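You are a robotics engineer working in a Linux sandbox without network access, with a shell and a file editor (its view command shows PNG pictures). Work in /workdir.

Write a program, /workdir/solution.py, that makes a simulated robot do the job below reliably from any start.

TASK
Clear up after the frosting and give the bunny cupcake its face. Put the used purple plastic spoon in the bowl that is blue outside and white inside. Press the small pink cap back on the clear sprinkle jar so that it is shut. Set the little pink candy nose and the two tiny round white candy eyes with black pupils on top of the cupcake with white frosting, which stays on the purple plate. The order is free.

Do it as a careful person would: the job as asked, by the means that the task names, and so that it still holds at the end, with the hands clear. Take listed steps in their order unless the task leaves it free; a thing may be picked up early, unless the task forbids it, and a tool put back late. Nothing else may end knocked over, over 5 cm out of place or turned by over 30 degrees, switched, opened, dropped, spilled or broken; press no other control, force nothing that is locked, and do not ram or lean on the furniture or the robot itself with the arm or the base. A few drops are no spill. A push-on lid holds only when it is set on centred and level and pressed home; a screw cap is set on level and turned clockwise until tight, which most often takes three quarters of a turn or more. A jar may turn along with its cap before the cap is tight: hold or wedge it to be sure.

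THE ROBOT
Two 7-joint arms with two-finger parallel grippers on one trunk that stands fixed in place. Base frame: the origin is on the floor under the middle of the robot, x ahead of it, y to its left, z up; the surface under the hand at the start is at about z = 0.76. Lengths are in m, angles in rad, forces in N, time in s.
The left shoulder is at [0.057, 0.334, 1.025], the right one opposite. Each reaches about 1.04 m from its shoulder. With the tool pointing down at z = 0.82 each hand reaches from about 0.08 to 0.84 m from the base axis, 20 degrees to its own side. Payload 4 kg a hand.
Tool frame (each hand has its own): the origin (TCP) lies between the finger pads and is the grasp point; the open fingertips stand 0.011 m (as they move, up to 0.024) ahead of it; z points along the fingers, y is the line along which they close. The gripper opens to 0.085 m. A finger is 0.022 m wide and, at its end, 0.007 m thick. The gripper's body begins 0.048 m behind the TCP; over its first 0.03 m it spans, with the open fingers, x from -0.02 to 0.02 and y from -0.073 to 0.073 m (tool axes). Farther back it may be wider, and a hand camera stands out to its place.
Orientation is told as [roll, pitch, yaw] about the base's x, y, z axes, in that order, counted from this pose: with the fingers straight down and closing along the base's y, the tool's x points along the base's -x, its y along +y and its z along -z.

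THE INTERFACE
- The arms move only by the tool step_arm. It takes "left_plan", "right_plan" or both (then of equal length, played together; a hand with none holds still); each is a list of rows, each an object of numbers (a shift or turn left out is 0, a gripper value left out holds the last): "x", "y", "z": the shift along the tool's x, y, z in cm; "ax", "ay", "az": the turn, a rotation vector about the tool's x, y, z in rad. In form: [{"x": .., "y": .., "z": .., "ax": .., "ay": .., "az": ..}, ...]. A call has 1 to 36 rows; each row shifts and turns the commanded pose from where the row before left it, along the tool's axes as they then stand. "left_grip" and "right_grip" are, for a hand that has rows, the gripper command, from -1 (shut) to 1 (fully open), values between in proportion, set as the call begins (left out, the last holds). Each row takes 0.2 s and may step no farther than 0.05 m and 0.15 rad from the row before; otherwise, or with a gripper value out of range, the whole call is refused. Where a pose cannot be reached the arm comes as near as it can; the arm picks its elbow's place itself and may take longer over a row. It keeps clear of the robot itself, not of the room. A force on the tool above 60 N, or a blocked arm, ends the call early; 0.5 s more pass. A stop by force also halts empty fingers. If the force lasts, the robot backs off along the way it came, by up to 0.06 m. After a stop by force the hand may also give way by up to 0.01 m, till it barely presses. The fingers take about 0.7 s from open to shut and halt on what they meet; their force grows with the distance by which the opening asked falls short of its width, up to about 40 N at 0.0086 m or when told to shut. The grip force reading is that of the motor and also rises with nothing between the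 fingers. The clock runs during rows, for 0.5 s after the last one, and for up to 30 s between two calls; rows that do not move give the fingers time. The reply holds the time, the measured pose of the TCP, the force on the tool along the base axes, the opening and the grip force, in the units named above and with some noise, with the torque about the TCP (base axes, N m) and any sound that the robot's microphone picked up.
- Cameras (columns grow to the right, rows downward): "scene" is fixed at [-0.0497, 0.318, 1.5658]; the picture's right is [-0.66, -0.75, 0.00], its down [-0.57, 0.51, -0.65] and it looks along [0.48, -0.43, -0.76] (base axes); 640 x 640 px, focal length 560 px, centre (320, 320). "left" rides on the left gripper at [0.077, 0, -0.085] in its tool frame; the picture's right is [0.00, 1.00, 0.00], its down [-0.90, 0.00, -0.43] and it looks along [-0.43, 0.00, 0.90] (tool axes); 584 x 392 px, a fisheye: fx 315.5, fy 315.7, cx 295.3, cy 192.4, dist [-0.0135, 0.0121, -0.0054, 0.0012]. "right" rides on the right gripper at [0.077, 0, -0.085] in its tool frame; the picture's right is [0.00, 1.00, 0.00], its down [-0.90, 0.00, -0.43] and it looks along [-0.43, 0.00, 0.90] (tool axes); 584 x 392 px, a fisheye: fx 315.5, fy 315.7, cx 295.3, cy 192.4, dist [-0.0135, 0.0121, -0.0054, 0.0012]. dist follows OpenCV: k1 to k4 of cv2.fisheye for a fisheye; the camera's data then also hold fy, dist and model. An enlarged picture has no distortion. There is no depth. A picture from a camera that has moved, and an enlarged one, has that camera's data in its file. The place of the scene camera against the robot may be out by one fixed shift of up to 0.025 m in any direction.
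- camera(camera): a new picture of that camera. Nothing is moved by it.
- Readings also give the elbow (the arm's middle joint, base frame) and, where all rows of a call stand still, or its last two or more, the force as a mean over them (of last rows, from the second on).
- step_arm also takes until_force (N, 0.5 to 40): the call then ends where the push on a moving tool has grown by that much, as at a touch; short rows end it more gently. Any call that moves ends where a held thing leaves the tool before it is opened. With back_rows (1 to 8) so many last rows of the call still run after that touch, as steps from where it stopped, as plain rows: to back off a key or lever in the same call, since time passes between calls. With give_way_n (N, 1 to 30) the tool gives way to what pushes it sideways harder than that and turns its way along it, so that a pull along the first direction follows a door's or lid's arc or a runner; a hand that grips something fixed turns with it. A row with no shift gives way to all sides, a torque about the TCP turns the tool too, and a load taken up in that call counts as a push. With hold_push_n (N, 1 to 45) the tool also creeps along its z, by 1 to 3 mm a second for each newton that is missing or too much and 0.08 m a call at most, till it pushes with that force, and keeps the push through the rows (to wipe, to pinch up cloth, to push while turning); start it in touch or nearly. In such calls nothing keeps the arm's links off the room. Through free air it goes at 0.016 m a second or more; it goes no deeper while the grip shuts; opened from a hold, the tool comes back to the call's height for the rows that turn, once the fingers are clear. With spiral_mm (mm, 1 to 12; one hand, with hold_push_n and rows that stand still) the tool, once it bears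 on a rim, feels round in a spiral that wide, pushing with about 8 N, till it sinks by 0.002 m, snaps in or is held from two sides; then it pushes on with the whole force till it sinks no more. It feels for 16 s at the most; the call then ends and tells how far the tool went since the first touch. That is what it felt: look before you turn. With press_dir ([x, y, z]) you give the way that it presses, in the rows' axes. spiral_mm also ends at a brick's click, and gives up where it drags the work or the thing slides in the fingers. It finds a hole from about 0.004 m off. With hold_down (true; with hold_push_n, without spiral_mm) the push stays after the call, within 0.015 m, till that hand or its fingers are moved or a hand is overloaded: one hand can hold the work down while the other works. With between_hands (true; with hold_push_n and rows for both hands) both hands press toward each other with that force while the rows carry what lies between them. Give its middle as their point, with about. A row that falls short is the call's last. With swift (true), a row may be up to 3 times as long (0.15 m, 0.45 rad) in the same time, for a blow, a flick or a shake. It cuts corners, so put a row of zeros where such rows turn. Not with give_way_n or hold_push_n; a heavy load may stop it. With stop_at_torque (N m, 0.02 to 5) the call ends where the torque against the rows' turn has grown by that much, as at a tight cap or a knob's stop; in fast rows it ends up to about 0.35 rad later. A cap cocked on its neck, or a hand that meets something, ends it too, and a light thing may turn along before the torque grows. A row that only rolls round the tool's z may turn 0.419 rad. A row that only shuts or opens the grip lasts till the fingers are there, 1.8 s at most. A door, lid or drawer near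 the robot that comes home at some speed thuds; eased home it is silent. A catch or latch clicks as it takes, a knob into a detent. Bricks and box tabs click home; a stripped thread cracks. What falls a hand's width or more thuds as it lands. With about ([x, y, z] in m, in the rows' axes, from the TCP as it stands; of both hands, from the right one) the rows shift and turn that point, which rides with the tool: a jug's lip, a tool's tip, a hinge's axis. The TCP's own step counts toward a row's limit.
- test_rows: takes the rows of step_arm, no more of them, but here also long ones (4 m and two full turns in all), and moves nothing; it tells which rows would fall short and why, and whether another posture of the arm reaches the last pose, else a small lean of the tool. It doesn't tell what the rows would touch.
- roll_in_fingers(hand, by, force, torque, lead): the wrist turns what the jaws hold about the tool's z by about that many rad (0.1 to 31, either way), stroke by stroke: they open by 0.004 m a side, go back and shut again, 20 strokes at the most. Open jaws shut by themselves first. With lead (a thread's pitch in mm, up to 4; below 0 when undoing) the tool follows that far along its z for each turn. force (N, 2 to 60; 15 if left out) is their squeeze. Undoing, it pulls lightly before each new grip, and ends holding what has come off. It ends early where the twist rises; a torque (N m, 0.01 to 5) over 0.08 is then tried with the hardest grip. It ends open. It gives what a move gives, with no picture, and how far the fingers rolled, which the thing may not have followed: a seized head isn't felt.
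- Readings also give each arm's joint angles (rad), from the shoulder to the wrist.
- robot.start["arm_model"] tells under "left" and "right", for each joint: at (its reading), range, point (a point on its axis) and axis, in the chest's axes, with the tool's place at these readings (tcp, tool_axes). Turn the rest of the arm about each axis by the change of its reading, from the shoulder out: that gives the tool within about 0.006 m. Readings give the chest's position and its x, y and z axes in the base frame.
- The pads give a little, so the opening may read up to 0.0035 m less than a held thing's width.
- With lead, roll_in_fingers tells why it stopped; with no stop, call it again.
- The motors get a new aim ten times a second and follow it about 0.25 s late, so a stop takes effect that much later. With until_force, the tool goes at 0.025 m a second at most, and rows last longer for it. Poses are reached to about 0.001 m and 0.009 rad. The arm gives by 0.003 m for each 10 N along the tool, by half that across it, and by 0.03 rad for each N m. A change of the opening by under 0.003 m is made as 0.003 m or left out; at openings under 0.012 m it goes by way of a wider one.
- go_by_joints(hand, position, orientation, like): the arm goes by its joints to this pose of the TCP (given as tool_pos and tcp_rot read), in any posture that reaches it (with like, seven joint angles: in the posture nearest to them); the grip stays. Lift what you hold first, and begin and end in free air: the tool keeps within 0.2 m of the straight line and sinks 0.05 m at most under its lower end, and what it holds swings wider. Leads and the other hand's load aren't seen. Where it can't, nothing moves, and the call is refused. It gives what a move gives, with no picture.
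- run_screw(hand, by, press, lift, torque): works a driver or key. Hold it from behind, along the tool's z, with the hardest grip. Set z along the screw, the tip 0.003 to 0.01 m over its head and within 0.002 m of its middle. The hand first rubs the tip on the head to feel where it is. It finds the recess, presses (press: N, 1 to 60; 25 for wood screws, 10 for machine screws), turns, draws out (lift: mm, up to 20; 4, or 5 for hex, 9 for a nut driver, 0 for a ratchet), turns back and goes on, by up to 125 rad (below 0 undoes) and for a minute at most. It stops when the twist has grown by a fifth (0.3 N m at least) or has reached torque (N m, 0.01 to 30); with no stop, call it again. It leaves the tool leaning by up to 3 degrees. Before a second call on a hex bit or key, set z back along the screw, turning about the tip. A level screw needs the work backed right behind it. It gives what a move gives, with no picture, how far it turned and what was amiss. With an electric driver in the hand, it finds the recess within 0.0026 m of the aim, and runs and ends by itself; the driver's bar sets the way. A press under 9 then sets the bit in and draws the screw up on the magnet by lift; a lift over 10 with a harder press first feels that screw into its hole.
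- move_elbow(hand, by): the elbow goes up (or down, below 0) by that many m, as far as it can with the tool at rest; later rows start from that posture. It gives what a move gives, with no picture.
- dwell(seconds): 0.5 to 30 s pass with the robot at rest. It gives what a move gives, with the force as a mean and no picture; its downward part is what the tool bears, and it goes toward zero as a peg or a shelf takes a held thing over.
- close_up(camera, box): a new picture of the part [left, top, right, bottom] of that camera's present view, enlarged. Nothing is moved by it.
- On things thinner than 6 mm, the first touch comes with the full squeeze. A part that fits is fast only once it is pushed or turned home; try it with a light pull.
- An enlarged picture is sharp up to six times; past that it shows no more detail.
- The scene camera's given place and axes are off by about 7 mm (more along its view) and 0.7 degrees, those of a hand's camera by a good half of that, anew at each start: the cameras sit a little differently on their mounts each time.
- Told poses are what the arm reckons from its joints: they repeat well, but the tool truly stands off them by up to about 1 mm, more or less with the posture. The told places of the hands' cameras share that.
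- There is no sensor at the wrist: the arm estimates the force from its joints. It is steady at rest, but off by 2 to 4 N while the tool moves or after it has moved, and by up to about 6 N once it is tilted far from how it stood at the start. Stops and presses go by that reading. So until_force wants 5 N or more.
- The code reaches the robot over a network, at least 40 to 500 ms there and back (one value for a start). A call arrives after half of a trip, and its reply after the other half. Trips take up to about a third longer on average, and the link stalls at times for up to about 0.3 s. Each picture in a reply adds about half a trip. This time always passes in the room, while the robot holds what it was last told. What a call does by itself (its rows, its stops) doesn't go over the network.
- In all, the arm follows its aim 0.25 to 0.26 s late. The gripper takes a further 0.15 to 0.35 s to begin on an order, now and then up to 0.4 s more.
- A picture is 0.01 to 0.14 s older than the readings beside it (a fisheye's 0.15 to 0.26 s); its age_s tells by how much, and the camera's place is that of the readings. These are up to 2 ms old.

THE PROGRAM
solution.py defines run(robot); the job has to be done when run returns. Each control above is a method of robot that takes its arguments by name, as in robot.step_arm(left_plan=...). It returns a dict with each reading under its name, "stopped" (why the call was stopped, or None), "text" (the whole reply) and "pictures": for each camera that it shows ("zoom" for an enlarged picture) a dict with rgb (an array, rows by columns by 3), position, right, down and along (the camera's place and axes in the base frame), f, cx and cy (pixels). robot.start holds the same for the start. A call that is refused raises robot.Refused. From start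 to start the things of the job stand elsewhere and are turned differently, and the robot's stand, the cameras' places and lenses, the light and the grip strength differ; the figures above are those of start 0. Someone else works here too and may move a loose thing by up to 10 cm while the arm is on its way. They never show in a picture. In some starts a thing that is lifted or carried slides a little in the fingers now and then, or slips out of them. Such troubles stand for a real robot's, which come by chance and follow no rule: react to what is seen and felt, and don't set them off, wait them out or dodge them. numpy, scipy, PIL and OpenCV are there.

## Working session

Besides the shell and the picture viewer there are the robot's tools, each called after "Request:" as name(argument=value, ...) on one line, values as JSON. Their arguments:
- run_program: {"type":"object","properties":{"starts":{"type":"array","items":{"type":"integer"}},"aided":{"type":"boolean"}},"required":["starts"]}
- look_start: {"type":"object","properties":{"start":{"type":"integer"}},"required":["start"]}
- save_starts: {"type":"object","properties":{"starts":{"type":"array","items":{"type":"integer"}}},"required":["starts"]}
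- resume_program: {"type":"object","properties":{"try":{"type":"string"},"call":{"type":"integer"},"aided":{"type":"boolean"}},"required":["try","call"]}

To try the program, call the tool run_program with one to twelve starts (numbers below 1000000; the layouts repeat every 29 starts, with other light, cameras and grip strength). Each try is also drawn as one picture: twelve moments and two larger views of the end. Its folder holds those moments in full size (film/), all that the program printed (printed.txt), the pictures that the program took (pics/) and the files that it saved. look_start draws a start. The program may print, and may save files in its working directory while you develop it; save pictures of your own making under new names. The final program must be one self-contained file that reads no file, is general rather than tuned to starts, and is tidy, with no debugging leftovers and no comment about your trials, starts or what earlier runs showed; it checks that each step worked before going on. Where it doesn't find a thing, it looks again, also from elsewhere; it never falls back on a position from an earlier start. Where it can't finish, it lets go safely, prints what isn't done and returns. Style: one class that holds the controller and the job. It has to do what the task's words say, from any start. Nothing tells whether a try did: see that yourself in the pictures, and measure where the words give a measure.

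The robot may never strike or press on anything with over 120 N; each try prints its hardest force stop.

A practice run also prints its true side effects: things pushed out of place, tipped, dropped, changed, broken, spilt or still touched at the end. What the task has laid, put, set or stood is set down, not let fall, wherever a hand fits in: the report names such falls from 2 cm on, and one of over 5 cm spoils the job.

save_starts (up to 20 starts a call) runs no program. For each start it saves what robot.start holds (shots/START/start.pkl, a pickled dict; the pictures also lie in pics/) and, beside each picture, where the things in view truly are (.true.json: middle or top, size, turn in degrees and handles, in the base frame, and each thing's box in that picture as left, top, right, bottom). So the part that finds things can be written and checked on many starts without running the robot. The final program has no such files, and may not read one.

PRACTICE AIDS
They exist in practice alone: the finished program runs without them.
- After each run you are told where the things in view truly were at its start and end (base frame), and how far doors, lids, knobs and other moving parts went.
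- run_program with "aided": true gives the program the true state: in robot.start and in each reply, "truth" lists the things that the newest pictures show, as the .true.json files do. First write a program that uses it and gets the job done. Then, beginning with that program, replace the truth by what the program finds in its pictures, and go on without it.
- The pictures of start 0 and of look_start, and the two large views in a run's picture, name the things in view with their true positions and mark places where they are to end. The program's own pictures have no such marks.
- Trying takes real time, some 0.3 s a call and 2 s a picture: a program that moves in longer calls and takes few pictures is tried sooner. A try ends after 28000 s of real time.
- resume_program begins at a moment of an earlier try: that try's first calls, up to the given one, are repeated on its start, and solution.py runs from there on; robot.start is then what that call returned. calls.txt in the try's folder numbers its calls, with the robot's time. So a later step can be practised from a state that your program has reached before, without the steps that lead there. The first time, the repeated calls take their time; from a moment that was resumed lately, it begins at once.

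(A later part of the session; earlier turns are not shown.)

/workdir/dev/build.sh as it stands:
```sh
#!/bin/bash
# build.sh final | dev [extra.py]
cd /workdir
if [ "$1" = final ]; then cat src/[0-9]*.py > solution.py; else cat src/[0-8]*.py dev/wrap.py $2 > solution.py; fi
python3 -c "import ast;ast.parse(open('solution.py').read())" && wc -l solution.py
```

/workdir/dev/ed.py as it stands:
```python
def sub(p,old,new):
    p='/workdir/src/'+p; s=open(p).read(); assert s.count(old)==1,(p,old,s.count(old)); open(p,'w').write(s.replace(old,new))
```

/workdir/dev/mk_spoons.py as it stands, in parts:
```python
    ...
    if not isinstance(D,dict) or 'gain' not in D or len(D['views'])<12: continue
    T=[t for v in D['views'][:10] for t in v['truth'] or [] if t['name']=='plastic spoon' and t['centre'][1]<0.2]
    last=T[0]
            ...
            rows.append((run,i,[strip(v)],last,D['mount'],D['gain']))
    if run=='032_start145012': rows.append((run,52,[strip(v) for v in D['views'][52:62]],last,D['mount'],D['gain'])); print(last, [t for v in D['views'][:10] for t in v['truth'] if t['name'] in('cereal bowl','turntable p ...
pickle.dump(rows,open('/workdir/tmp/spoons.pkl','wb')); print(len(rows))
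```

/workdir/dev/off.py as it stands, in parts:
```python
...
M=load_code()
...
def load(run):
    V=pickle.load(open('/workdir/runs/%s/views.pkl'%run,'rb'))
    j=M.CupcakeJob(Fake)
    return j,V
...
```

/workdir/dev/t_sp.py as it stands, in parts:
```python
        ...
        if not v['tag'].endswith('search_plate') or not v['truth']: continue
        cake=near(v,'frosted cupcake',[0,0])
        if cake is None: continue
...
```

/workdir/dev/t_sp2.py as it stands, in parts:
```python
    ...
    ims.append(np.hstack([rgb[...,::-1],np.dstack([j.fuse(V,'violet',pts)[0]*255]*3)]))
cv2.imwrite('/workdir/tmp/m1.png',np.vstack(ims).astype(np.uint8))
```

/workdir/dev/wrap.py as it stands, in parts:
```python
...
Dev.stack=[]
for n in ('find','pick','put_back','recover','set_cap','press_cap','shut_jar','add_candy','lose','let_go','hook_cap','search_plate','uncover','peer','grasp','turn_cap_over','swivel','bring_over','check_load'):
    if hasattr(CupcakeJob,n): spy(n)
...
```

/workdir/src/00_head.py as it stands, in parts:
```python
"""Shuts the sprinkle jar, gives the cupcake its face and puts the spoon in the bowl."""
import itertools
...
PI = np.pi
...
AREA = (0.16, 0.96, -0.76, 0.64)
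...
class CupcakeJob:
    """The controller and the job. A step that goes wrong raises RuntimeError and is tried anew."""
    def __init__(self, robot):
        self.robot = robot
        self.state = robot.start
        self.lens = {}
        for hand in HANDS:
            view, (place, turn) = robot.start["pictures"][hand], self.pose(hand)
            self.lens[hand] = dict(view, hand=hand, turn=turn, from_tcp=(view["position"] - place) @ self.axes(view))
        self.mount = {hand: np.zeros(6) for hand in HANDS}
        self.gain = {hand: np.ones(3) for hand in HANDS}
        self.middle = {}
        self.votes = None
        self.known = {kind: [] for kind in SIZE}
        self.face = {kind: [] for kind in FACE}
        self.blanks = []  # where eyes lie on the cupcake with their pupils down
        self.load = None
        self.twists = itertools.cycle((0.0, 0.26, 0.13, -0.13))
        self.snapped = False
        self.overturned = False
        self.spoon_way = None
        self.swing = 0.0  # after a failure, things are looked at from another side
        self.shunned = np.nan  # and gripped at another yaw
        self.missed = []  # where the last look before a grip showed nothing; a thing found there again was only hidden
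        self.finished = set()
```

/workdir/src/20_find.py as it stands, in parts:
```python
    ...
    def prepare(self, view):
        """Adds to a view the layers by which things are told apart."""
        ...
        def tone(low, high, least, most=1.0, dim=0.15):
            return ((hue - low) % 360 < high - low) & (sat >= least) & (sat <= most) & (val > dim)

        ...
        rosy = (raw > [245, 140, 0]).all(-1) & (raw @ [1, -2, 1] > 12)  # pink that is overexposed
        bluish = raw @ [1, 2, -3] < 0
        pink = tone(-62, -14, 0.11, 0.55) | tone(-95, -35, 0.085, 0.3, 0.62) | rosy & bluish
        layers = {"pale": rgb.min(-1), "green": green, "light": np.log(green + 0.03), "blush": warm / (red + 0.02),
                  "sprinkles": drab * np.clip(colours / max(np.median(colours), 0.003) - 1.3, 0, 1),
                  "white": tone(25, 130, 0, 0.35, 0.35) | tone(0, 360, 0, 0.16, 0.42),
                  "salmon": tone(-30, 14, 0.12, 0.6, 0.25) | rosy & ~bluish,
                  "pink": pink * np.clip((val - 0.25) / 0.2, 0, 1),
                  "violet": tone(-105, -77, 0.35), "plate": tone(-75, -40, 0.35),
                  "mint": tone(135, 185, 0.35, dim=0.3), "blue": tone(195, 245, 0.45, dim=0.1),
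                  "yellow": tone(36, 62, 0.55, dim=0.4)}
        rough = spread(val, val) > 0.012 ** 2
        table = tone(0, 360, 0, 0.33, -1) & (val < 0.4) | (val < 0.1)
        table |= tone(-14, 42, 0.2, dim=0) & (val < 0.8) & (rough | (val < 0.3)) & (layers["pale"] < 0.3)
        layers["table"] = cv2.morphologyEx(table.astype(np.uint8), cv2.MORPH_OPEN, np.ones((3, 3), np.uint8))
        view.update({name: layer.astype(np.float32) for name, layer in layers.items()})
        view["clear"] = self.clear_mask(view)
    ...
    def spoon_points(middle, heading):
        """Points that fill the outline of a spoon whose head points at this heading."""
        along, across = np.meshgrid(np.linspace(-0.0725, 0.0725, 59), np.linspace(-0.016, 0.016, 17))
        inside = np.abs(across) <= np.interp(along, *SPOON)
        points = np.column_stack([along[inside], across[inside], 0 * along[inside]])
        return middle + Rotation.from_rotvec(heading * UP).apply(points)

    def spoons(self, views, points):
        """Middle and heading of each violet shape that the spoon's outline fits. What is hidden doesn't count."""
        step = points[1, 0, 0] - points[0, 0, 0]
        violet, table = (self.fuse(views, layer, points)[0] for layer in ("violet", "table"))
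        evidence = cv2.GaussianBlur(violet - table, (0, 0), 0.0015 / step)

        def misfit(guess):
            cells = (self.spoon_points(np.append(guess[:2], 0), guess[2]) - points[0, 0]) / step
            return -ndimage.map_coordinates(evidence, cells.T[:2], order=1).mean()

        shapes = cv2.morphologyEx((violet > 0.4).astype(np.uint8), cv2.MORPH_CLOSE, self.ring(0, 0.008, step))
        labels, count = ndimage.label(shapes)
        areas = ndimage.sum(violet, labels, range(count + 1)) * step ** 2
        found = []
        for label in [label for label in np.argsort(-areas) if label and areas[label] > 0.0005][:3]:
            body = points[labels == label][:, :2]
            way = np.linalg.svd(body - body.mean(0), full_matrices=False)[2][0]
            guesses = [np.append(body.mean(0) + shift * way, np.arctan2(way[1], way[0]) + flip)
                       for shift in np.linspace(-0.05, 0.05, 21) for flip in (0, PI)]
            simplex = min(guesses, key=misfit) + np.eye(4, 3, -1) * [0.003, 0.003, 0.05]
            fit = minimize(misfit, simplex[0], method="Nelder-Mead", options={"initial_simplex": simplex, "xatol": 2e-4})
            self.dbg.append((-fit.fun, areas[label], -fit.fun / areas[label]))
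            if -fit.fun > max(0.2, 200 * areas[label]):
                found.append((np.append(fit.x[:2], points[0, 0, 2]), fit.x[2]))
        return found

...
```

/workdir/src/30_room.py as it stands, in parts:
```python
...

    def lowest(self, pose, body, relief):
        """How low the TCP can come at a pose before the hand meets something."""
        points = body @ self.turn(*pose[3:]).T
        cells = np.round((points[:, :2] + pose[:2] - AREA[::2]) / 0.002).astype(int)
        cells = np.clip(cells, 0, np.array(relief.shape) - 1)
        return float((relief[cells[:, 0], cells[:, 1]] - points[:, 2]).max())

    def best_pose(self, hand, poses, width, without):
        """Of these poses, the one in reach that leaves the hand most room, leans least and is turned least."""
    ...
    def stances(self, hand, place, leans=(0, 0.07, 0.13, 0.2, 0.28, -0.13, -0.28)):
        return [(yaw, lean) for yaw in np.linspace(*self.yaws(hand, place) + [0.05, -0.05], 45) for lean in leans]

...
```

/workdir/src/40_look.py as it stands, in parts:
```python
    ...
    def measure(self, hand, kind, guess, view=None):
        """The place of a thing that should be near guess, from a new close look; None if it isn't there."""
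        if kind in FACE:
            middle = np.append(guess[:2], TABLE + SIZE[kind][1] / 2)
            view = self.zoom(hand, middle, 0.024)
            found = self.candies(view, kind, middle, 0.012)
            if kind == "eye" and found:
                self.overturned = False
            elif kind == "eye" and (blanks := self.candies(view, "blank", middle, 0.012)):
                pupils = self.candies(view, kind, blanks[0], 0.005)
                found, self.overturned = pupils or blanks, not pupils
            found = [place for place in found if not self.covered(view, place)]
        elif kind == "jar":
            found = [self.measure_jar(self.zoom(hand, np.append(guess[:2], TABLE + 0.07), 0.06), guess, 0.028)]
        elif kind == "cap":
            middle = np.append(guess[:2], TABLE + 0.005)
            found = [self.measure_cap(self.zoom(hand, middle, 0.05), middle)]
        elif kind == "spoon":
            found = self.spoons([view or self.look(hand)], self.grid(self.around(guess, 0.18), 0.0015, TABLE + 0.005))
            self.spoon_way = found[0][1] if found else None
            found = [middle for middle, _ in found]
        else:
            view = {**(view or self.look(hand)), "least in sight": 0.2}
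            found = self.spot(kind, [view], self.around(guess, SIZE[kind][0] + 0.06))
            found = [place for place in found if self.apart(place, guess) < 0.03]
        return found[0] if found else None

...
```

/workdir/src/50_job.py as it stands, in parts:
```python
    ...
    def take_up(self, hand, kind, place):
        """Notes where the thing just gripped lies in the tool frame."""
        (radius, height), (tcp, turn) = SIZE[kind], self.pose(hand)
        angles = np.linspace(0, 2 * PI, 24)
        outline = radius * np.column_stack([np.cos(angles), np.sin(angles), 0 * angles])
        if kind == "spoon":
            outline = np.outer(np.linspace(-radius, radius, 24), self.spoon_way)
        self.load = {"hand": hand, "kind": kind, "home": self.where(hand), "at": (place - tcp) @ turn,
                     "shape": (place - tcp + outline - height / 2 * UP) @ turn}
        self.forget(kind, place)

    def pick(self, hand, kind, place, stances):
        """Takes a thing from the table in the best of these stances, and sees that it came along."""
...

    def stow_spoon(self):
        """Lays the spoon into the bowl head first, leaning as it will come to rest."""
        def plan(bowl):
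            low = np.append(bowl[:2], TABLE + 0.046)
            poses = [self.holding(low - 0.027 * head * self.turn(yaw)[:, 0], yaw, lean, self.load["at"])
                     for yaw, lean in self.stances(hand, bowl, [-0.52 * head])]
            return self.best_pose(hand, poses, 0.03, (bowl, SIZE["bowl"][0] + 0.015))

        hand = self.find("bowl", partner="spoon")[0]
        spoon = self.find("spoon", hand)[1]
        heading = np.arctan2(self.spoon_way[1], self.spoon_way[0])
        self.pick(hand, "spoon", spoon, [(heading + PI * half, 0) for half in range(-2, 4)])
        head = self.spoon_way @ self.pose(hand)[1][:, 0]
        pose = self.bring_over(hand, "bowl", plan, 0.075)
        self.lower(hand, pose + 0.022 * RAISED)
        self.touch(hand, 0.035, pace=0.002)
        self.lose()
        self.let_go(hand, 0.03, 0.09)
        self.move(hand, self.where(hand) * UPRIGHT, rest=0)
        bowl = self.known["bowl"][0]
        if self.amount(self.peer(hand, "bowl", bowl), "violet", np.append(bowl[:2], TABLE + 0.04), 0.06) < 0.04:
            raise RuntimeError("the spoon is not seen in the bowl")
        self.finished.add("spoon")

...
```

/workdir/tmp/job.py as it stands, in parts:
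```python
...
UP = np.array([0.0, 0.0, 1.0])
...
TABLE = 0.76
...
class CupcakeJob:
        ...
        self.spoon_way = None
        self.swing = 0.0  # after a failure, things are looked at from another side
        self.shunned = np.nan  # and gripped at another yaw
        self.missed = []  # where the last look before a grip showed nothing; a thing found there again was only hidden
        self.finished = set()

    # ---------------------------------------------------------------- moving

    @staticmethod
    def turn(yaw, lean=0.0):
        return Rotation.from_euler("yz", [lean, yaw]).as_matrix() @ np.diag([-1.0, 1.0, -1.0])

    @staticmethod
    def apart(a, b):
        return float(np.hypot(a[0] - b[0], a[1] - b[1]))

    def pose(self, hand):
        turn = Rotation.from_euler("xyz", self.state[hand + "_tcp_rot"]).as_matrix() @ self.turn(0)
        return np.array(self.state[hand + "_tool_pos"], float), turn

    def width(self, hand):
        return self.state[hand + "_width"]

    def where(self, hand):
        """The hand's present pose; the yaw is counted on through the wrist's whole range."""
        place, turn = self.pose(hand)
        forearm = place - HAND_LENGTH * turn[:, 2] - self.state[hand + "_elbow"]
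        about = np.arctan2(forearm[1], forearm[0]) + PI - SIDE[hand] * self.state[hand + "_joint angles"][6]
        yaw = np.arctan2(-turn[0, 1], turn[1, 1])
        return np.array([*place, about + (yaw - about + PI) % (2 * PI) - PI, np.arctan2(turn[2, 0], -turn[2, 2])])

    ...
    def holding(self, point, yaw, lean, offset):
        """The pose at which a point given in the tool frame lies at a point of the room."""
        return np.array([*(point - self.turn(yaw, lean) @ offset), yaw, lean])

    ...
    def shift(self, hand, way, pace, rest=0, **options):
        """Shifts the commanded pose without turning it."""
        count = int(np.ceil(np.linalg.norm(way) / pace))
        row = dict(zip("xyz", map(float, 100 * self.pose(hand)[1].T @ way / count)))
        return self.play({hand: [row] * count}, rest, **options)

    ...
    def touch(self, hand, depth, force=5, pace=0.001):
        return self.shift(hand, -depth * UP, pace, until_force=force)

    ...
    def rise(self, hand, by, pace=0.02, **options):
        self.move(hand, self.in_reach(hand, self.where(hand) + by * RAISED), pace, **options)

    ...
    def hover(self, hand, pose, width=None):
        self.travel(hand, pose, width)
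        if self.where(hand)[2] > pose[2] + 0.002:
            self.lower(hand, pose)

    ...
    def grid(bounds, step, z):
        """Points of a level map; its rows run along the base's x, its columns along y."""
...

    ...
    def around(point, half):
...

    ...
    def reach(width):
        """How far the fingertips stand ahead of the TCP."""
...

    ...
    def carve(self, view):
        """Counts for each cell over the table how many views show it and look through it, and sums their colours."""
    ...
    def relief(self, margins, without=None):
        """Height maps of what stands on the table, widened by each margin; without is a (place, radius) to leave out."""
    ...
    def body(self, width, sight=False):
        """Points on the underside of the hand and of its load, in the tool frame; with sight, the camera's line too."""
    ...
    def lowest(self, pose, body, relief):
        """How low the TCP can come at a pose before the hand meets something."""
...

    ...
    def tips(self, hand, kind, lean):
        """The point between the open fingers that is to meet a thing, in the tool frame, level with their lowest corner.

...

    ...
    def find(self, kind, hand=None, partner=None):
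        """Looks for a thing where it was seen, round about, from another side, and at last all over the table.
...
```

```bash
cd /workdir/dev; python3 - <<'E'
from ed import sub
sub('20_find.py','''            self.dbg.append((-fit.fun, areas[label], -fit.fun / areas[label]))
''','')
sub('20_find.py','max(0.2, 200 * areas[label])','max(0.22, 200 * areas[label])')
sub('20_find.py','tone(-105, -77, 0.35)','tone(-105, -79, 0.35)')
sub('00_head.py','self.spoon_way = None','self.heading = 0.0  # of the spoon, from its handle to its head')
sub('40_look.py','self.spoon_way = found[0][1] if found else None','self.heading = found[0][1] if found else self.heading')
sub('50_job.py','outline = np.outer(np.linspace(-radius, radius, 24), self.spoon_way)','outline = self.spoon_points(0, self.heading)')
sub('50_job.py','''        heading = np.arctan2(self.spoon_way[1], self.spoon_way[0])
        self.pick(hand, "spoon", spoon, [(heading + PI * half, 0) for half in range(-2, 4)])
        head = self.spoon_way @ self.pose(hand)[1][:, 0]
''','''        self.pick(hand, "spoon", spoon, [(self.heading + PI * half, 0) for half in range(-3, 5)])
        head = -np.cos(self.where(hand)[3] - self.heading)
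''')
E
grep -n spoon_way ../src/*; cat > t_cramp.py <<'E'
from off import *
from scipy import ndimage
import re
ims=[]
for d in sorted(glob.glob('/workdir/runs/0[23][1-9]_start*')):
    run=d.split('/')[-1]
    if run[:3] not in ('029','031','032'): continue
    D=pickle.load(open(d+'/views.pkl','rb')); j=M.CupcakeJob(Fake); j.mount,j.gain,j.middle=D['mount'],D['gain'],D['middle']
    V=D['views']; K=[i for i,v in enumerate(V) if v['tag'].startswith('stow_spoon/find/peer')]
    P=[i for i,v in enumerate(V) if v['tag'].startswith('stow_spoon/pick')]
    if not K: continue
    last=P[0] if P else K[2]
    j.votes=np.zeros_like(D['votes'])
    S=[i for i,v in enumerate(V[:last+1]) if v['tag'].endswith('survey')][-10:]
    for i in S+[i for i in range(S[-1],last+1) if V[i]['tag'].endswith('peer')]: j.carve(j.prepare(dict(V[i])))
    def tr(name):
        for v in V[last::-1]:
            for t in v['truth'] or []:
                if t['name']==name: return t
    j.known={k:[] for k in M.SIZE}; j.known['bottle']=D['known']['bottle']
    for k,n in (('bowl','cereal bowl'),('jar','sprinkle jar'),('cupcake','frosted cupcake')): j.known[k]=[np.array(tr(n)['centre'])]
    t=tr('plastic spoon'); c=np.array(t['centre']); a=np.radians(t['yaw'])
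    rel=j.relief([0.002])[0]; free=rel<M.TABLE+0.015
    room=0.002*(ndimage.distance_transform_edt(free)-ndimage.distance_transform_edt(~free))
    cells=np.round((j.spoon_points(c,a)[:,:2]-M.AREA[::2])/0.002).astype(int)
    r=room[cells[:,0],cells[:,1]]
    rl=j.relief([0.002,0.004],(c,0.036)); body=j.body(0.028,sight=False)
    cl=[[round(1000*(j.lowest(p,body,x)-p[2])) for x in rl] for p in [j.holding(np.append(c[:2],M.TABLE),a+h*np.pi,0,j.tips('right','spoon',0)) for h in (0,1)]]
    print(run,'room min %.3f under %.2f'%(r.min(),(r<0).mean()),'maxh %.3f'%(rel[cells[:,0],cells[:,1]].max()-M.TABLE),cl,'bowl %.3f'%j.apart(c,j.known['bowl'][0]))
    im=cv2.applyColorMap(np.clip((rel-M.TABLE)*2500,0,255).astype(np.uint8),cv2.COLORMAP_JET); im[cells[:,0],cells[:,1]]=255
    m=np.round((c[:2]-M.AREA[::2])/0.002).astype(int); im=np.pad(im,((100,100),(100,100),(0,0)))[m[0]:m[0]+200,m[1]:m[1]+200].copy(); cv2.putText(im,run[:3]+'_'+run[9:],(2,12),0,.4,(255,255,255)); ims.append(im)
while len(ims)%8: ims.append(ims[0]*0)
cv2.imwrite('/workdir/tmp/m1.png',np.vstack([np.hstack(ims[i:i+8]) for i in range(0,len(ims),8)]))
E
time python3 t_cramp.py
```

```text
029_start58 room min -0.018 under 0.89 maxh 0.028 [[0, 0], [0, 0]] bowl 0.225
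029_start59 room min -0.018 under 0.86 maxh 0.046 [[8, 8], [8, 8]] bowl 0.136
029_start60 room min -0.019 under 0.91 maxh 0.046 [[0, 0], [0, 0]] bowl 0.207
029_start61 room min -0.020 under 0.97 maxh 0.046 [[0, 0], [70, 70]] bowl 0.237
029_start62 room min -0.020 under 0.71 maxh 0.036 [[0, 0], [0, 0]] bowl 0.206
029_start63 room min -0.018 under 0.88 maxh 0.036 [[0, 0], [0, 0]] bowl 0.167
029_start64 room min -0.018 under 0.93 maxh 0.028 [[0, 0], [0, 0]] bowl 0.223
029_start65 room min -0.018 under 0.95 maxh 0.036 [[0, 0], [0, 0]] bowl 0.208
029_start66 room min -0.019 under 0.90 maxh 0.036 [[0, 0], [0, 0]] bowl 0.232
029_start67 room min -0.018 under 0.78 maxh 0.046 [[0, 0], [0, 0]] bowl 0.252
029_start68 room min -0.018 under 0.87 maxh 0.028 [[0, 0], [0, 0]] bowl 0.180
029_start69 room min -0.020 under 0.88 maxh 0.046 [[30, 30], [30, 30]] bowl 0.262
031_start103 room min -0.020 under 0.99 maxh 0.036 [[0, 0], [0, 0]] bowl 0.258
031_start1172 room min -0.020 under 0.82 maxh 0.046 [[0, 0], [0, 0]] bowl 0.163
031_start1178 room min -0.018 under 0.78 maxh 0.028 [[0, 0], [0, 0]] bowl 0.237
031_start70 room min -0.020 under 0.87 maxh 0.028 [[0, 0], [0, 0]] bowl 0.163
031_start71 room min -0.020 under 0.89 maxh 0.036 [[0, 0], [0, 0]] bowl 0.206
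031_start72 room min -0.020 under 0.98 maxh 0.046 [[0, 0], [0, 0]] bowl 0.223
031_start73 room min -0.020 under 0.87 maxh 0.036 [[0, 0], [0, 0]] bowl 0.257
031_start74 room min -0.020 under 0.93 maxh 0.036 [[0, 0], [0, 0]] bowl 0.258
031_start75 room min -0.020 under 0.94 maxh 0.036 [[100, 100], [100, 100]] bowl 0.198
031_start76 room min -0.019 under 0.84 maxh 0.036 [[0, 0], [0, 0]] bowl 0.237
031_start91 room min -0.018 under 0.54 maxh 0.028 [[0, 0], [0, 0]] bowl 0.206
031_start99 room min -0.018 under 0.88 maxh 0.036 [[0, 0], [0, 0]] bowl 0.163
032_start116009 room min -0.018 under 0.70 maxh 0.028 [[0, 0], [0, 0]] bowl 0.252
032_start1172 room min -0.018 under 0.90 maxh 0.046 [[0, 0], [0, 0]] bowl 0.163
032_start145012 room min -0.029 under 0.98 maxh 0.068 [[68, 68], [68, 68]] bowl 0.078
032_start29000 room min -0.020 under 0.77 maxh 0.046 [[0, 0], [0, 0]] bowl 0.225
032_start290013 room min -0.019 under 0.77 maxh 0.028 [[0, 0], [0, 0]] bowl 0.206
032_start58001 room min -0.018 under 0.89 maxh 0.046 [[8, 8], [8, 8]] bowl 0.136
032_start580015 room min -0.020 under 0.87 maxh 0.046 [[29, 29], [29, 29]] bowl 0.257
032_start75 room min -0.020 under 0.96 maxh 0.046 [[64, 84], [64, 64]] bowl 0.198
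032_start870017 room min -0.020 under 0.96 maxh 0.036 [[115, 115], [115, 115]] bowl 0.198
032_start87005 room min -0.018 under 0.83 maxh 0.036 [[0, 0], [0, 0]] bowl 0.167
real	1m57.626s
user	1m57.396s
sys	0m7.480s
```

View /workdir/tmp/m1.png

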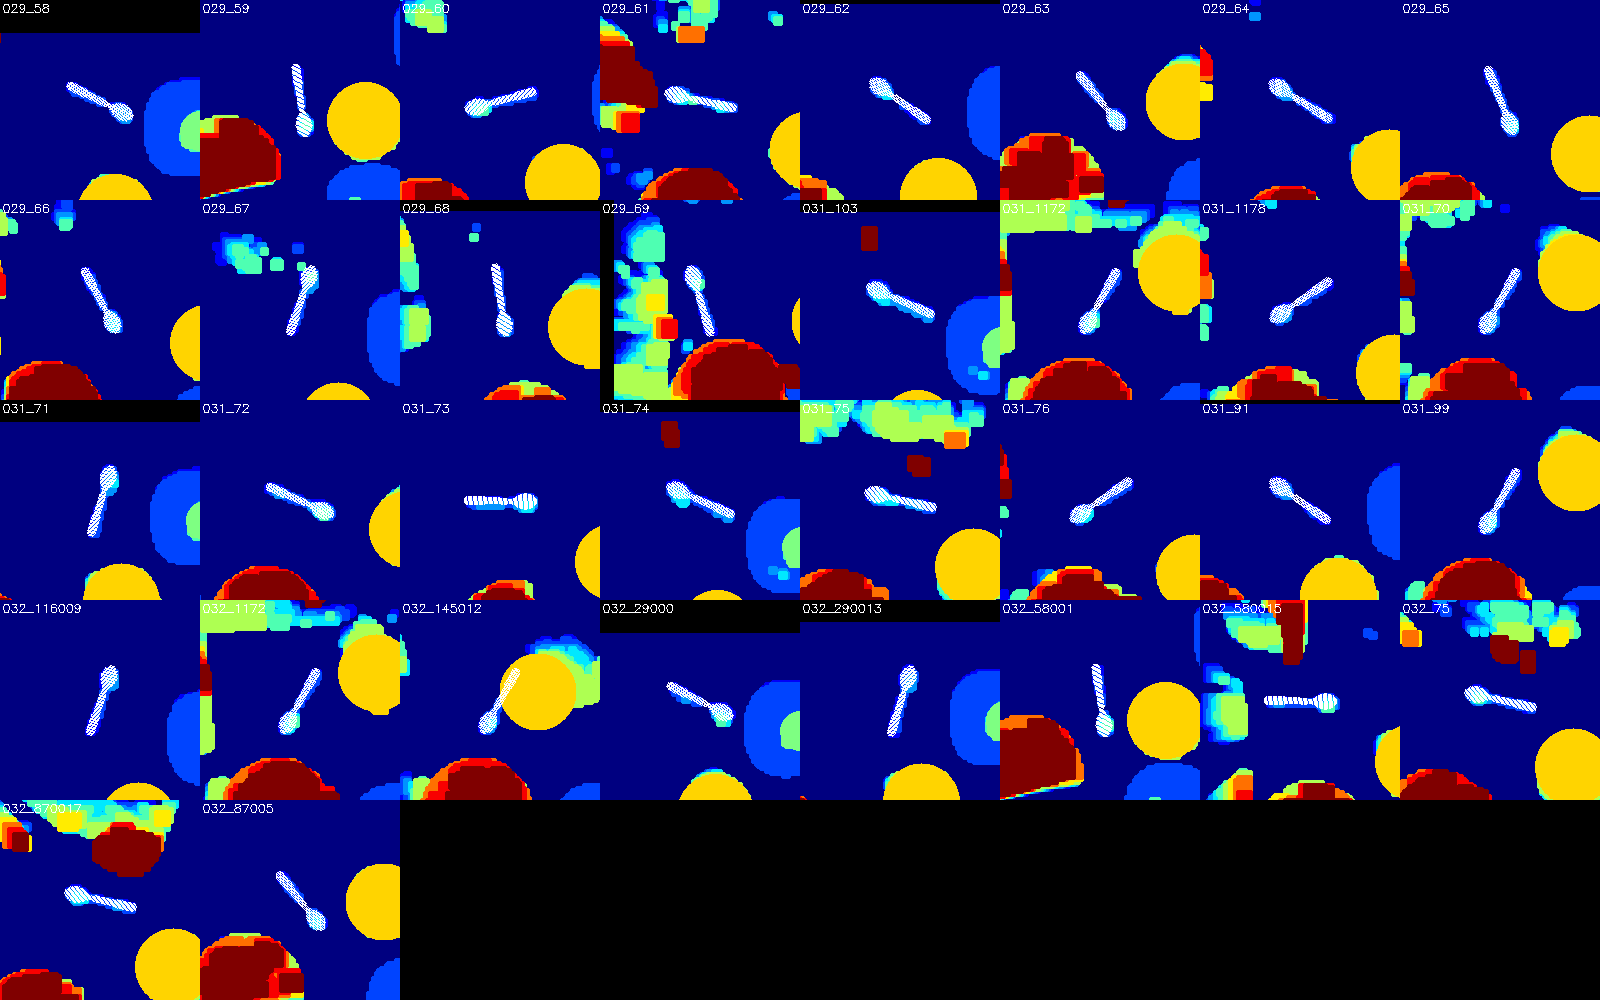

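```bash
cd /workdir/dev; python3 - <<'E'
from ed import sub
sub('30_room.py','''    def lowest(self, pose, body, relief):
        """How low the TCP can come at a pose before the hand meets something."""
        points = body @ self.turn(*pose[3:]).T
        cells = np.round((points[:, :2] + pose[:2] - AREA[::2]) / 0.002).astype(int)
        cells = np.clip(cells, 0, np.array(relief.shape) - 1)
        return float((relief[cells[:, 0], cells[:, 1]] - points[:, 2]).max())
''','''    @staticmethod
    def under(chart, points):
        """What a map of the table holds under these points."""
        cells = np.clip(np.round((points[..., :2] - AREA[::2]) / 0.002).astype(int), 0, np.array(chart.shape) - 1)
        return chart[cells[..., 0], cells[..., 1]]

    def lowest(self, pose, body, relief):
        """How low the TCP can come at a pose before the hand meets something."""
        points = body @ self.turn(*pose[3:]).T
        return float((self.under(relief, points + pose[:3]) - points[:, 2]).max())
''')
sub('50_job.py','''    def stow_spoon(self):
''','''    def draw_spoon_out(self, hand, spoon):
        """Slides the spoon away under the fingertips if a tall thing covers it or is in the hand's way. Tells if so."""
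        relief, points = self.relief([0.001])[0], self.grid(AREA, 0.002, TABLE)
        turn = Rotation.from_rotvec(self.heading * UP)
        hand_print = spoon + turn.apply(self.grid((-0.02, 0.02, -0.056, 0.056), 0.008, 0).reshape(-1, 3))
        needed = np.vstack([self.spoon_points(spoon, self.heading), hand_print])
        low = relief < TABLE + 0.05
        if self.under(low, needed).all():
            return False
        beside = (np.abs((points - spoon) @ turn.as_matrix()) < [0.09, 0.035, 1]).all(-1)
        free = (low & beside | (relief < TABLE + 0.005)) & (points[..., 0] > 0.29) & (np.abs(points[..., 1]) < 0.55)
        room, headroom = (0.002 * ndimage.distance_transform_edt(chart) for chart in (free, low))
        way = max(self.grid(self.around((0, 0), 0.08), 0.01, 0).reshape(-1, 3),
                  key=lambda way: np.minimum(self.under(room, needed + way), 0.025).mean() - 0.01 * np.linalg.norm(way))
        spot = max(spoon + turn.apply([[along, 0, 0] for along in (-0.02, -0.04, 0.01, -0.058, 0.05)]),
                   key=lambda spot: min(self.under(headroom, spot), 0.04))
        poses = [self.holding(spot + 0.02 * UP, *stance, [0, self.middle[hand], self.reach(0)])
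                 for stance in self.stances(hand, spot, [0])]
        self.hover(hand, self.best_pose(hand, poses, 0, (spot, 0.025)), 0)
        self.touch(hand, 0.028)
        self.shift(hand, way, 0.004, hold_push_n=6)
        self.rise(hand, 0.02)
        self.known["spoon"].insert(0, spoon + way)
        return True

    def stow_spoon(self):
''')
sub('50_job.py','''        spoon = self.find("spoon", hand)[1]
''','''        spoon = self.find("spoon", hand)[1]
        if self.draw_spoon_out(hand, spoon):
            spoon = self.find("spoon", hand)[1]
''')
E
sed -i "s/'bring_over','check_load'):/'bring_over','check_load','draw_spoon_out'):/" wrap.py; cat x_res.py; sed -n 140,145p ../runs/032_start145012/calls.txt | cut -c1-150; grep -n "bowl" ../runs/032_start145012/log.txt | head
```

```text
def MAIN(job):
    job.survey(); job.finished|={'cap','spoon'}; job.known['nose'].insert(0,np.array([0.2587,-0.0479,0.85])); job.run()
140 271.6 s camera
141 272.0 s close_up
142 272.4 s camera
143 276.6 s step_arm
144 276.7 s camera
145 279.4 s step_arm
33:      bowl ([0.3783 -0.2802 0.8280])  
329:  > find bowl
330:    > peer right bowl [0.3783 -0.2802 0.8280] 0.0000
333:    > measure right bowl [0.3783 -0.2802 0.8280]
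335:    > peer right bowl [0.4148 -0.3546 0.8280] 0.0000
338:    > measure right bowl [0.4148 -0.3546 0.8280]
339:    < measure [0.4181 -0.3567 0.8280] ERR[bowl] mm [-0.9  0.3] z 0.794 tilt 0 cpu0.0
377:      bowl ([0.4176 -0.3568 0.8280])  
387:  > find bowl
388:    > peer right bowl [0.4176 -0.3568 0.8280] 1.2000
```

```bash
cd /workdir/dev; cat > x_sp.py <<'E'

def MAIN(job):
    job.finished|={'cap','nose','eye'}; job.run()
E
./build.sh dev dev/x_sp.py
```

```text
1415 solution.py
```

Request:
resume_program(try="032_start145012", call=146, aided=true)

```text
start 145012: the program ran to its end; ended at 390 s after 53 calls; force stops 0; side effects: none; picture: runs/033_start145012/film.png
truly, at the start (base frame, m): plastic spoon middle [0.437, -0.433, 0.766], turned -29.0 degrees; cereal bowl middle [0.381, -0.28, 0.794], turned -179.0 degrees; sprinkle jar middle [0.766, 0.168, 0.812], turned -121.0 degrees; candy nose middle [0.562, -0.085, 0.762], turned 59.0 degrees; frosted cupcake middle [0.352, -0.075, 0.789]; jar cap middle [0.43, 0.19, 0.765], turned 90.0 degrees; sugar bunny ear middle [0.392, -0.133, 0.765], turned 114.0 degrees; liquorice whisker middle [0.328, -0.137, 0.764], turned 150.0 degrees; sugar bunny ear middle [0.404, -0.106, 0.765], turned 98.0 degrees; plastic plate middle [0.35, -0.094, 0.77], turned 93.0 degrees; liquorice whisker middle [0.316, -0.112, 0.764], turned 120.0 degrees; golden syrup bottle flip lid middle [0.62, 0.45, 0.931], turned to -0.0 degrees (shut 0.0, open 150.0); liquorice whisker middle [0.295, -0.088, 0.764], turned 90.0 degrees; plastic spoon middle [0.41, 0.381, 0.766], turned -174.0 degrees; golden syrup bottle middle [0.62, 0.45, 0.843], turned 110.0 degrees
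truly, at the end (base frame, m): plastic spoon middle [0.419, -0.331, 0.808], turned -90.0 degrees; cereal bowl middle [0.419, -0.357, 0.794], turned 179.0 degrees; sprinkle jar middle [0.768, 0.165, 0.812], turned -122.0 degrees; candy nose middle [0.375, -0.075, 0.811], turned 64.0 degrees; frosted cupcake middle [0.352, -0.075, 0.789]; candy eye middle [0.358, -0.059, 0.812], turned 77.0 degrees; candy eye middle [0.358, -0.092, 0.813], turned -145.0 degrees; plain cupcake in a blue case middle [0.39, 0.604, 0.801]; golden syrup bottle flip lid middle [0.62, 0.45, 0.931], turned to -0.0 degrees (shut 0.0, open 150.0); plastic spoon middle [0.41, 0.381, 0.766], turned -174.0 degrees; golden syrup bottle middle [0.62, 0.45, 0.843], turned 110.0 degrees; cooling rack middle [0.5, 0.64, 0.769], turned 180.0 degrees; plain cupcake in a pink case middle [0.5, 0.68, 0.801]; plain cupcake in a yellow case middle [0.61, 0.601, 0.802]; turntable platter middle [0.665, -0.48, 0.823], turned to 0.0 degrees (shut 0.0, open 360.0); cake turntable middle [0.665, -0.48, 0.786], turned 90.0 degrees
truly, parts that move: golden syrup bottle flip lid turns from 0 (shut) to 150 (open) degrees: -0 at the start, -0 to -0 on the way, -0 at the end; turntable platter turns from 0 (shut) to 360 (open) degrees: 0 at the start, 0 to 0 on the way, 0 at the end
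```

```bash
cd /workdir/dev; sed -n '/> stow_spoon/,$p' ../runs/033_start145012/log.txt | cut -c1-190 | head -70
```

```text
> stow_spoon
  > find bowl
    > peer right bowl [0.4177 -0.3569 0.8280] 0.0000
      #20 l t318.6 n22 [0.3587 0.4794 1.0408] F [-1.0, -2.2, -0.5] w 0.0196 g0.0
      #21 r t322.8 n13 [0.4179 -0.3267 0.9674] F [-1.2, 0.1, 0.0] w 0.0852 g0.1
      #22 VIEW 12
    > measure right bowl [0.4177 -0.3569 0.8280]
    < measure [0.4186 -0.3561 0.8280] ERR[bowl] mm [-0.4  0.9] z 0.794 tilt 0 cpu0.0
  > find spoon right
    > peer right spoon [0.4349 -0.4315 0.7650] 0.0000
      #23 r t325.7 n9 [0.4348 -0.3923 0.9202] F [-1.2, 0.1, 0.2] w 0.0852 g0.0
      #24 VIEW 13
    > measure right spoon [0.4349 -0.4315 0.7650]
    < measure [0.4360 -0.4317 0.7650] ERR[spoon] mm [-1.   1.3] z 0.766 tilt 0 cpu0.0
  > draw_spoon_out right [0.4360 -0.4317 0.7650]
    < best_pose [0.4803 -0.4554 0.8089 2.3524 0.0000] cpu0.1
    #25 r t329.6 n13 [0.4799 -0.4555 0.8588] F [-1.0, 1.5, -0.9] w 0.0000 g28.7
    #26 r t332.8 n13 [0.4807 -0.4548 0.8090] F [0.8, 1.7, 0.7] w 0.0000 g28.6
    #27 r t337.9 n28 [0.4804 -0.4549 0.7905] F [-0.2, 0.8, 1.0] w 0.0000 g27.0 stopped in row 22 (right hand): the force on the tool changed by as much as was asked; the commanded pose now 
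    #28 r t341.2 n13 [0.4716 -0.5042 0.7899] F [-0.4, 3.2, 5.2] w 0.0000 g26.3
    #29 r t342.8 n5 [0.4705 -0.5057 0.8067] F [0.6, 1.3, -0.8] w 0.0000 g28.7
  > find spoon right
    > peer right spoon [0.4260 -0.4817 0.7650] 0.0000
      #30 r t345.6 n10 [0.3973 -0.4536 0.9204] F [-1.9, 0.1, 0.3] w 0.0848 g0.2
      #31 VIEW 14
    > measure right spoon [0.4260 -0.4817 0.7650]
    < measure [0.4263 -0.4799 0.7650] ERR[spoon] mm [-0.7  0.1] z 0.766 tilt 0 cpu0.0
  > pick right spoon [0.4263 -0.4799 0.7650]
    < best_pose [0.4266 -0.4794 0.7837 2.6304 0.0000] cpu0.1
    #32 r t349.0 n9 [0.4271 -0.4791 0.8594] F [-0.8, 1.3, -0.3] w 0.0600 g0.3
    #33 r t350.7 n5 [0.4266 -0.4799 0.8535] F [-1.1, 0.9, -0.4] w 0.0600 g0.0
    > measure right spoon [0.4263 -0.4799 0.7650]
      #34 VIEW 15
    < measure [0.4257 -0.4799 0.7650] ERR[spoon] mm [-1.3  0.1] z 0.766 tilt 0 cpu0.1
    > grasp right spoon [0.4260 -0.4793 0.7837 2.6304 0.0000] 0.0030
      #35 r t353.1 n7 [0.4264 -0.4791 0.8019] F [-1.9, 0.1, -0.6] w 0.0281 g0.0
      #36 r t355.0 n6 [0.4256 -0.4792 0.7909] F [-1.7, 1.2, 0.7] w 0.0281 g0.0
      #37 r t358.0 n20 [0.4259 -0.4794 0.7838] F [-1.1, 1.2, 0.2] w 0.0281 g0.0 stopped in row 12 (right hand): the force on the tool changed by as much as was asked; the commanded pose now 
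      #38 r t358.8 n1 [0.4263 -0.4793 0.7850] F [-1.1, 1.7, -0.5] w 0.0281 g0.1
      #39 r t360.7 n4 [0.4259 -0.4791 0.7851] F [-0.7, 1.4, -0.6] w 0.0139 g36.5
    #40 r t362.5 n6 [0.4256 -0.4790 0.7991] F [-0.9, -0.1, -2.1] w 0.0139 g36.8
    > check_load
  > bring_over right bowl 0.0750
    < best_pose [0.4192 -0.3389 0.8236 1.5746 -0.5200] cpu0.1
    #41 r t367.6 n21 [0.4195 -0.3388 0.9071] F [1.2, -0.4, -1.8] w 0.0139 g36.9
    #42 r t369.2 n5 [0.4195 -0.3388 0.8983] F [1.6, 0.3, -0.5] w 0.0139 g36.6
    > measure right bowl [0.4186 -0.3561 0.8280]
      #43 VIEW 16
    < measure [0.4185 -0.3539 0.8280] ERR[bowl] mm [-0.5  2.1] z 0.794 tilt 0 cpu0.1
    > check_load
  #44 r t373.0 n14 [0.4192 -0.3391 0.8450] F [0.0, -0.6, -0.4] w 0.0139 g36.9
  #45 r t376.2 n18 [0.4192 -0.3391 0.8258] F [-0.3, -0.5, -0.1] w 0.0139 g36.2 stopped in row 13 (right hand): the force on the tool changed by as much as was asked; the commanded pose now 
  > lose
  > let_go right 0.0300 0.0900
    #46 r t378.1 n4 [0.4191 -0.3391 0.8259] F [-0.4, -0.8, -0.5] w 0.0304 g0.0
    #47 r t381.2 n12 [0.4193 -0.3397 0.9162] F [-1.0, 0.4, -0.7] w 0.0304 g0.0
  #48 r t383.0 n5 [0.4195 -0.3393 0.9167] F [-1.1, -0.7, -1.7] w 0.0304 g0.1
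  > peer right bowl [0.4186 -0.3561 0.8280]
    #49 r t384.9 n6 [0.4186 -0.3266 0.9492] F [-1.1, -1.2, -0.3] w 0.0848 g0.1
    #50 VIEW 17
  < amount 0.1087 cpu0.0
#51 r t390.2 n21 [0.3603 -0.4792 1.0405] F [-1.0, 0.4, -1.1] w 0.0848 g0.0
```

```bash
cd /workdir/dev; sed -n '/> stow_spoon/,$p' ../runs/032_start58001/log.txt | cut -c1-170 | head -40
```

```text
> stow_spoon
  > find bowl
    > peer right bowl [0.5618 -0.2494 0.8280] 0.0000
      #133 l t277.1 n26 [0.3606 0.4802 1.0389] F [-0.9, -1.4, 0.0] w 0.0850 g0.0
      #134 r t281.4 n17 [0.5320 -0.2496 0.9498] F [0.5, 0.6, 1.1] w 0.0846 g0.0
      #135 VIEW 48
    > measure right bowl [0.5618 -0.2494 0.8280]
    < measure [0.5609 -0.2496 0.8280] ERR[bowl] mm [-1.1  0.4] z 0.794 tilt 0 cpu0.0
  > find spoon right
    > peer right spoon [0.5228 -0.3803 0.7650] 0.0000
      #136 r t284.9 n10 [0.4826 -0.3797 0.9204] F [-0.4, -0.5, 2.6] w 0.0846 g0.0
      #137 VIEW 49
    > measure right spoon [0.5228 -0.3803 0.7650]
    < measure [0.5220 -0.3799 0.7650] ERR[spoon] mm [-0.   0.1] z 0.766 tilt 0 cpu0.0
  > pick right spoon [0.5220 -0.3799 0.7650]
    < best_pose [0.5218 -0.3791 0.7837 3.2910 0.0000] cpu0.1
    #138 r t287.8 n7 [0.5221 -0.3792 0.8913] F [0.0, 1.0, 3.1] w 0.0601 g0.1
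    #139 r t290.8 n11 [0.5213 -0.3792 0.8536] F [0.0, 0.1, 0.0] w 0.0601 g0.1
    > measure right spoon [0.5220 -0.3799 0.7650]
      #140 VIEW 50
    < measure [0.5219 -0.3800 0.7650] ERR[spoon] mm [-0.1 -0. ] z 0.766 tilt 0 cpu0.1
    > grasp right spoon [0.5217 -0.3792 0.7837 3.2910 0.0000] 0.0030
      #141 r t293.6 n7 [0.5224 -0.3796 0.8016] F [-0.2, 1.0, 2.9] w 0.0281 g0.0
      #142 r t295.6 n6 [0.5216 -0.3787 0.7912] F [-0.8, 0.2, 1.7] w 0.0281 g0.0
      #143 r t298.7 n20 [0.5216 -0.3789 0.7837] F [-0.6, -0.1, 3.3] w 0.0281 g0.0 stopped in row 12 (right hand): the force on the tool changed by as much as was asked; t
      #144 r t299.7 n1 [0.5216 -0.3791 0.7849] F [-1.4, -0.9, 1.3] w 0.0281 g0.0
      #145 r t301.9 n4 [0.5216 -0.3791 0.7849] F [-1.3, -0.9, 1.2] w 0.0035 g0.0
      #146 r t304.2 n4 [0.5216 -0.3790 0.7849] F [-1.3, -0.9, 1.2] w 0.0016 g0.0
      #147 r t305.8 n4 [0.5216 -0.3791 0.7849] F [-1.4, -1.0, 1.2] w 0.0016 g0.0
    #148 r t307.8 n6 [0.5217 -0.3788 0.7990] F [-0.9, 0.3, -1.3] w 0.0016 g0.1
    > check_load
      > lose
      !! RuntimeError the spoon is not between the fingers
    !! RuntimeError the spoon is not between the fingers
  !! RuntimeError the spoon is not between the fingers
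> recover
  > let_go right 0.0096 0.1060
    #149 r t309.8 n4 [0.5216 -0.3788 0.7990] F [-1.0, 0.3, -1.2] w 0.0090 g0.1
    #150 r t313.4 n14 [0.5217 -0.3794 0.9048] F [-1.0, -1.4, -3.0] w 0.0090 g0.0
> stow_spoon
```

Request:
resume_program(try="032_start58001", call=150, aided=true)

```text
start 58001: the program ran to its end; ended at 427 s after 52 calls; force stops 0; side effects: none; picture: runs/034_start58001/film.png
truly, at the start (base frame, m): plastic spoon middle [0.522, -0.38, 0.766], turned 8.0 degrees; cereal bowl middle [0.562, -0.25, 0.794], turned 90.0 degrees; sprinkle jar middle [0.408, 0.055, 0.812], turned -70.0 degrees; candy nose middle [0.593, 0.152, 0.762], turned 168.0 degrees; frosted cupcake middle [0.399, -0.081, 0.789]; jar cap middle [0.43, 0.14, 0.765], turned 90.0 degrees; golden syrup bottle flip lid middle [0.62, 0.4, 0.931], turned to -0.0 degrees (shut 0.0, open 150.0); plastic spoon middle [0.457, 0.375, 0.766], turned -174.0 degrees; golden syrup bottle middle [0.62, 0.4, 0.843], turned 110.0 degrees; sugar bunny ear middle [0.439, -0.139, 0.765], turned 114.0 degrees; liquorice whisker middle [0.375, -0.143, 0.764], turned 150.0 degrees; plastic plate middle [0.397, -0.1, 0.77], turned 93.0 degrees; sugar bunny ear middle [0.451, -0.112, 0.765], turned 98.0 degrees; liquorice whisker middle [0.363, -0.118, 0.764], turned 120.0 degrees; ramekin middle [0.725, 0.345, 0.783], turned 90.0 degrees
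truly, at the end (base frame, m): plastic spoon middle [0.557, -0.224, 0.808], turned -76.0 degrees; cereal bowl middle [0.562, -0.25, 0.794], turned 90.0 degrees; sprinkle jar middle [0.41, 0.052, 0.812], turned -69.0 degrees; candy nose middle [0.421, -0.081, 0.811], turned 160.0 degrees; frosted cupcake middle [0.399, -0.081, 0.789]; candy eye middle [0.406, -0.064, 0.812], turned 125.0 degrees; candy eye middle [0.404, -0.099, 0.813], turned -2.0 degrees; plain cupcake in a blue case middle [0.39, 0.554, 0.801]; golden syrup bottle flip lid middle [0.62, 0.4, 0.931], turned to -0.0 degrees (shut 0.0, open 150.0); plastic spoon middle [0.457, 0.375, 0.766], turned -174.0 degrees; plain cupcake in a pink case middle [0.5, 0.63, 0.801]; cooling rack middle [0.5, 0.59, 0.769], turned 180.0 degrees; golden syrup bottle middle [0.62, 0.4, 0.843], turned 110.0 degrees; plain cupcake in a yellow case middle [0.61, 0.551, 0.802]; turntable platter middle [0.665, -0.53, 0.823], turned to 0.0 degrees (shut 0.0, open 360.0); liquorice whisker middle [0.375, -0.143, 0.764], turned 150.0 degrees
truly, parts that move: golden syrup bottle flip lid turns from 0 (shut) to 150 (open) degrees: -0 at the start, -0 to -0 on the way, -0 at the end; turntable platter turns from 0 (shut) to 360 (open) degrees: 0 at the start, 0 to 0 on the way, 0 at the end
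```

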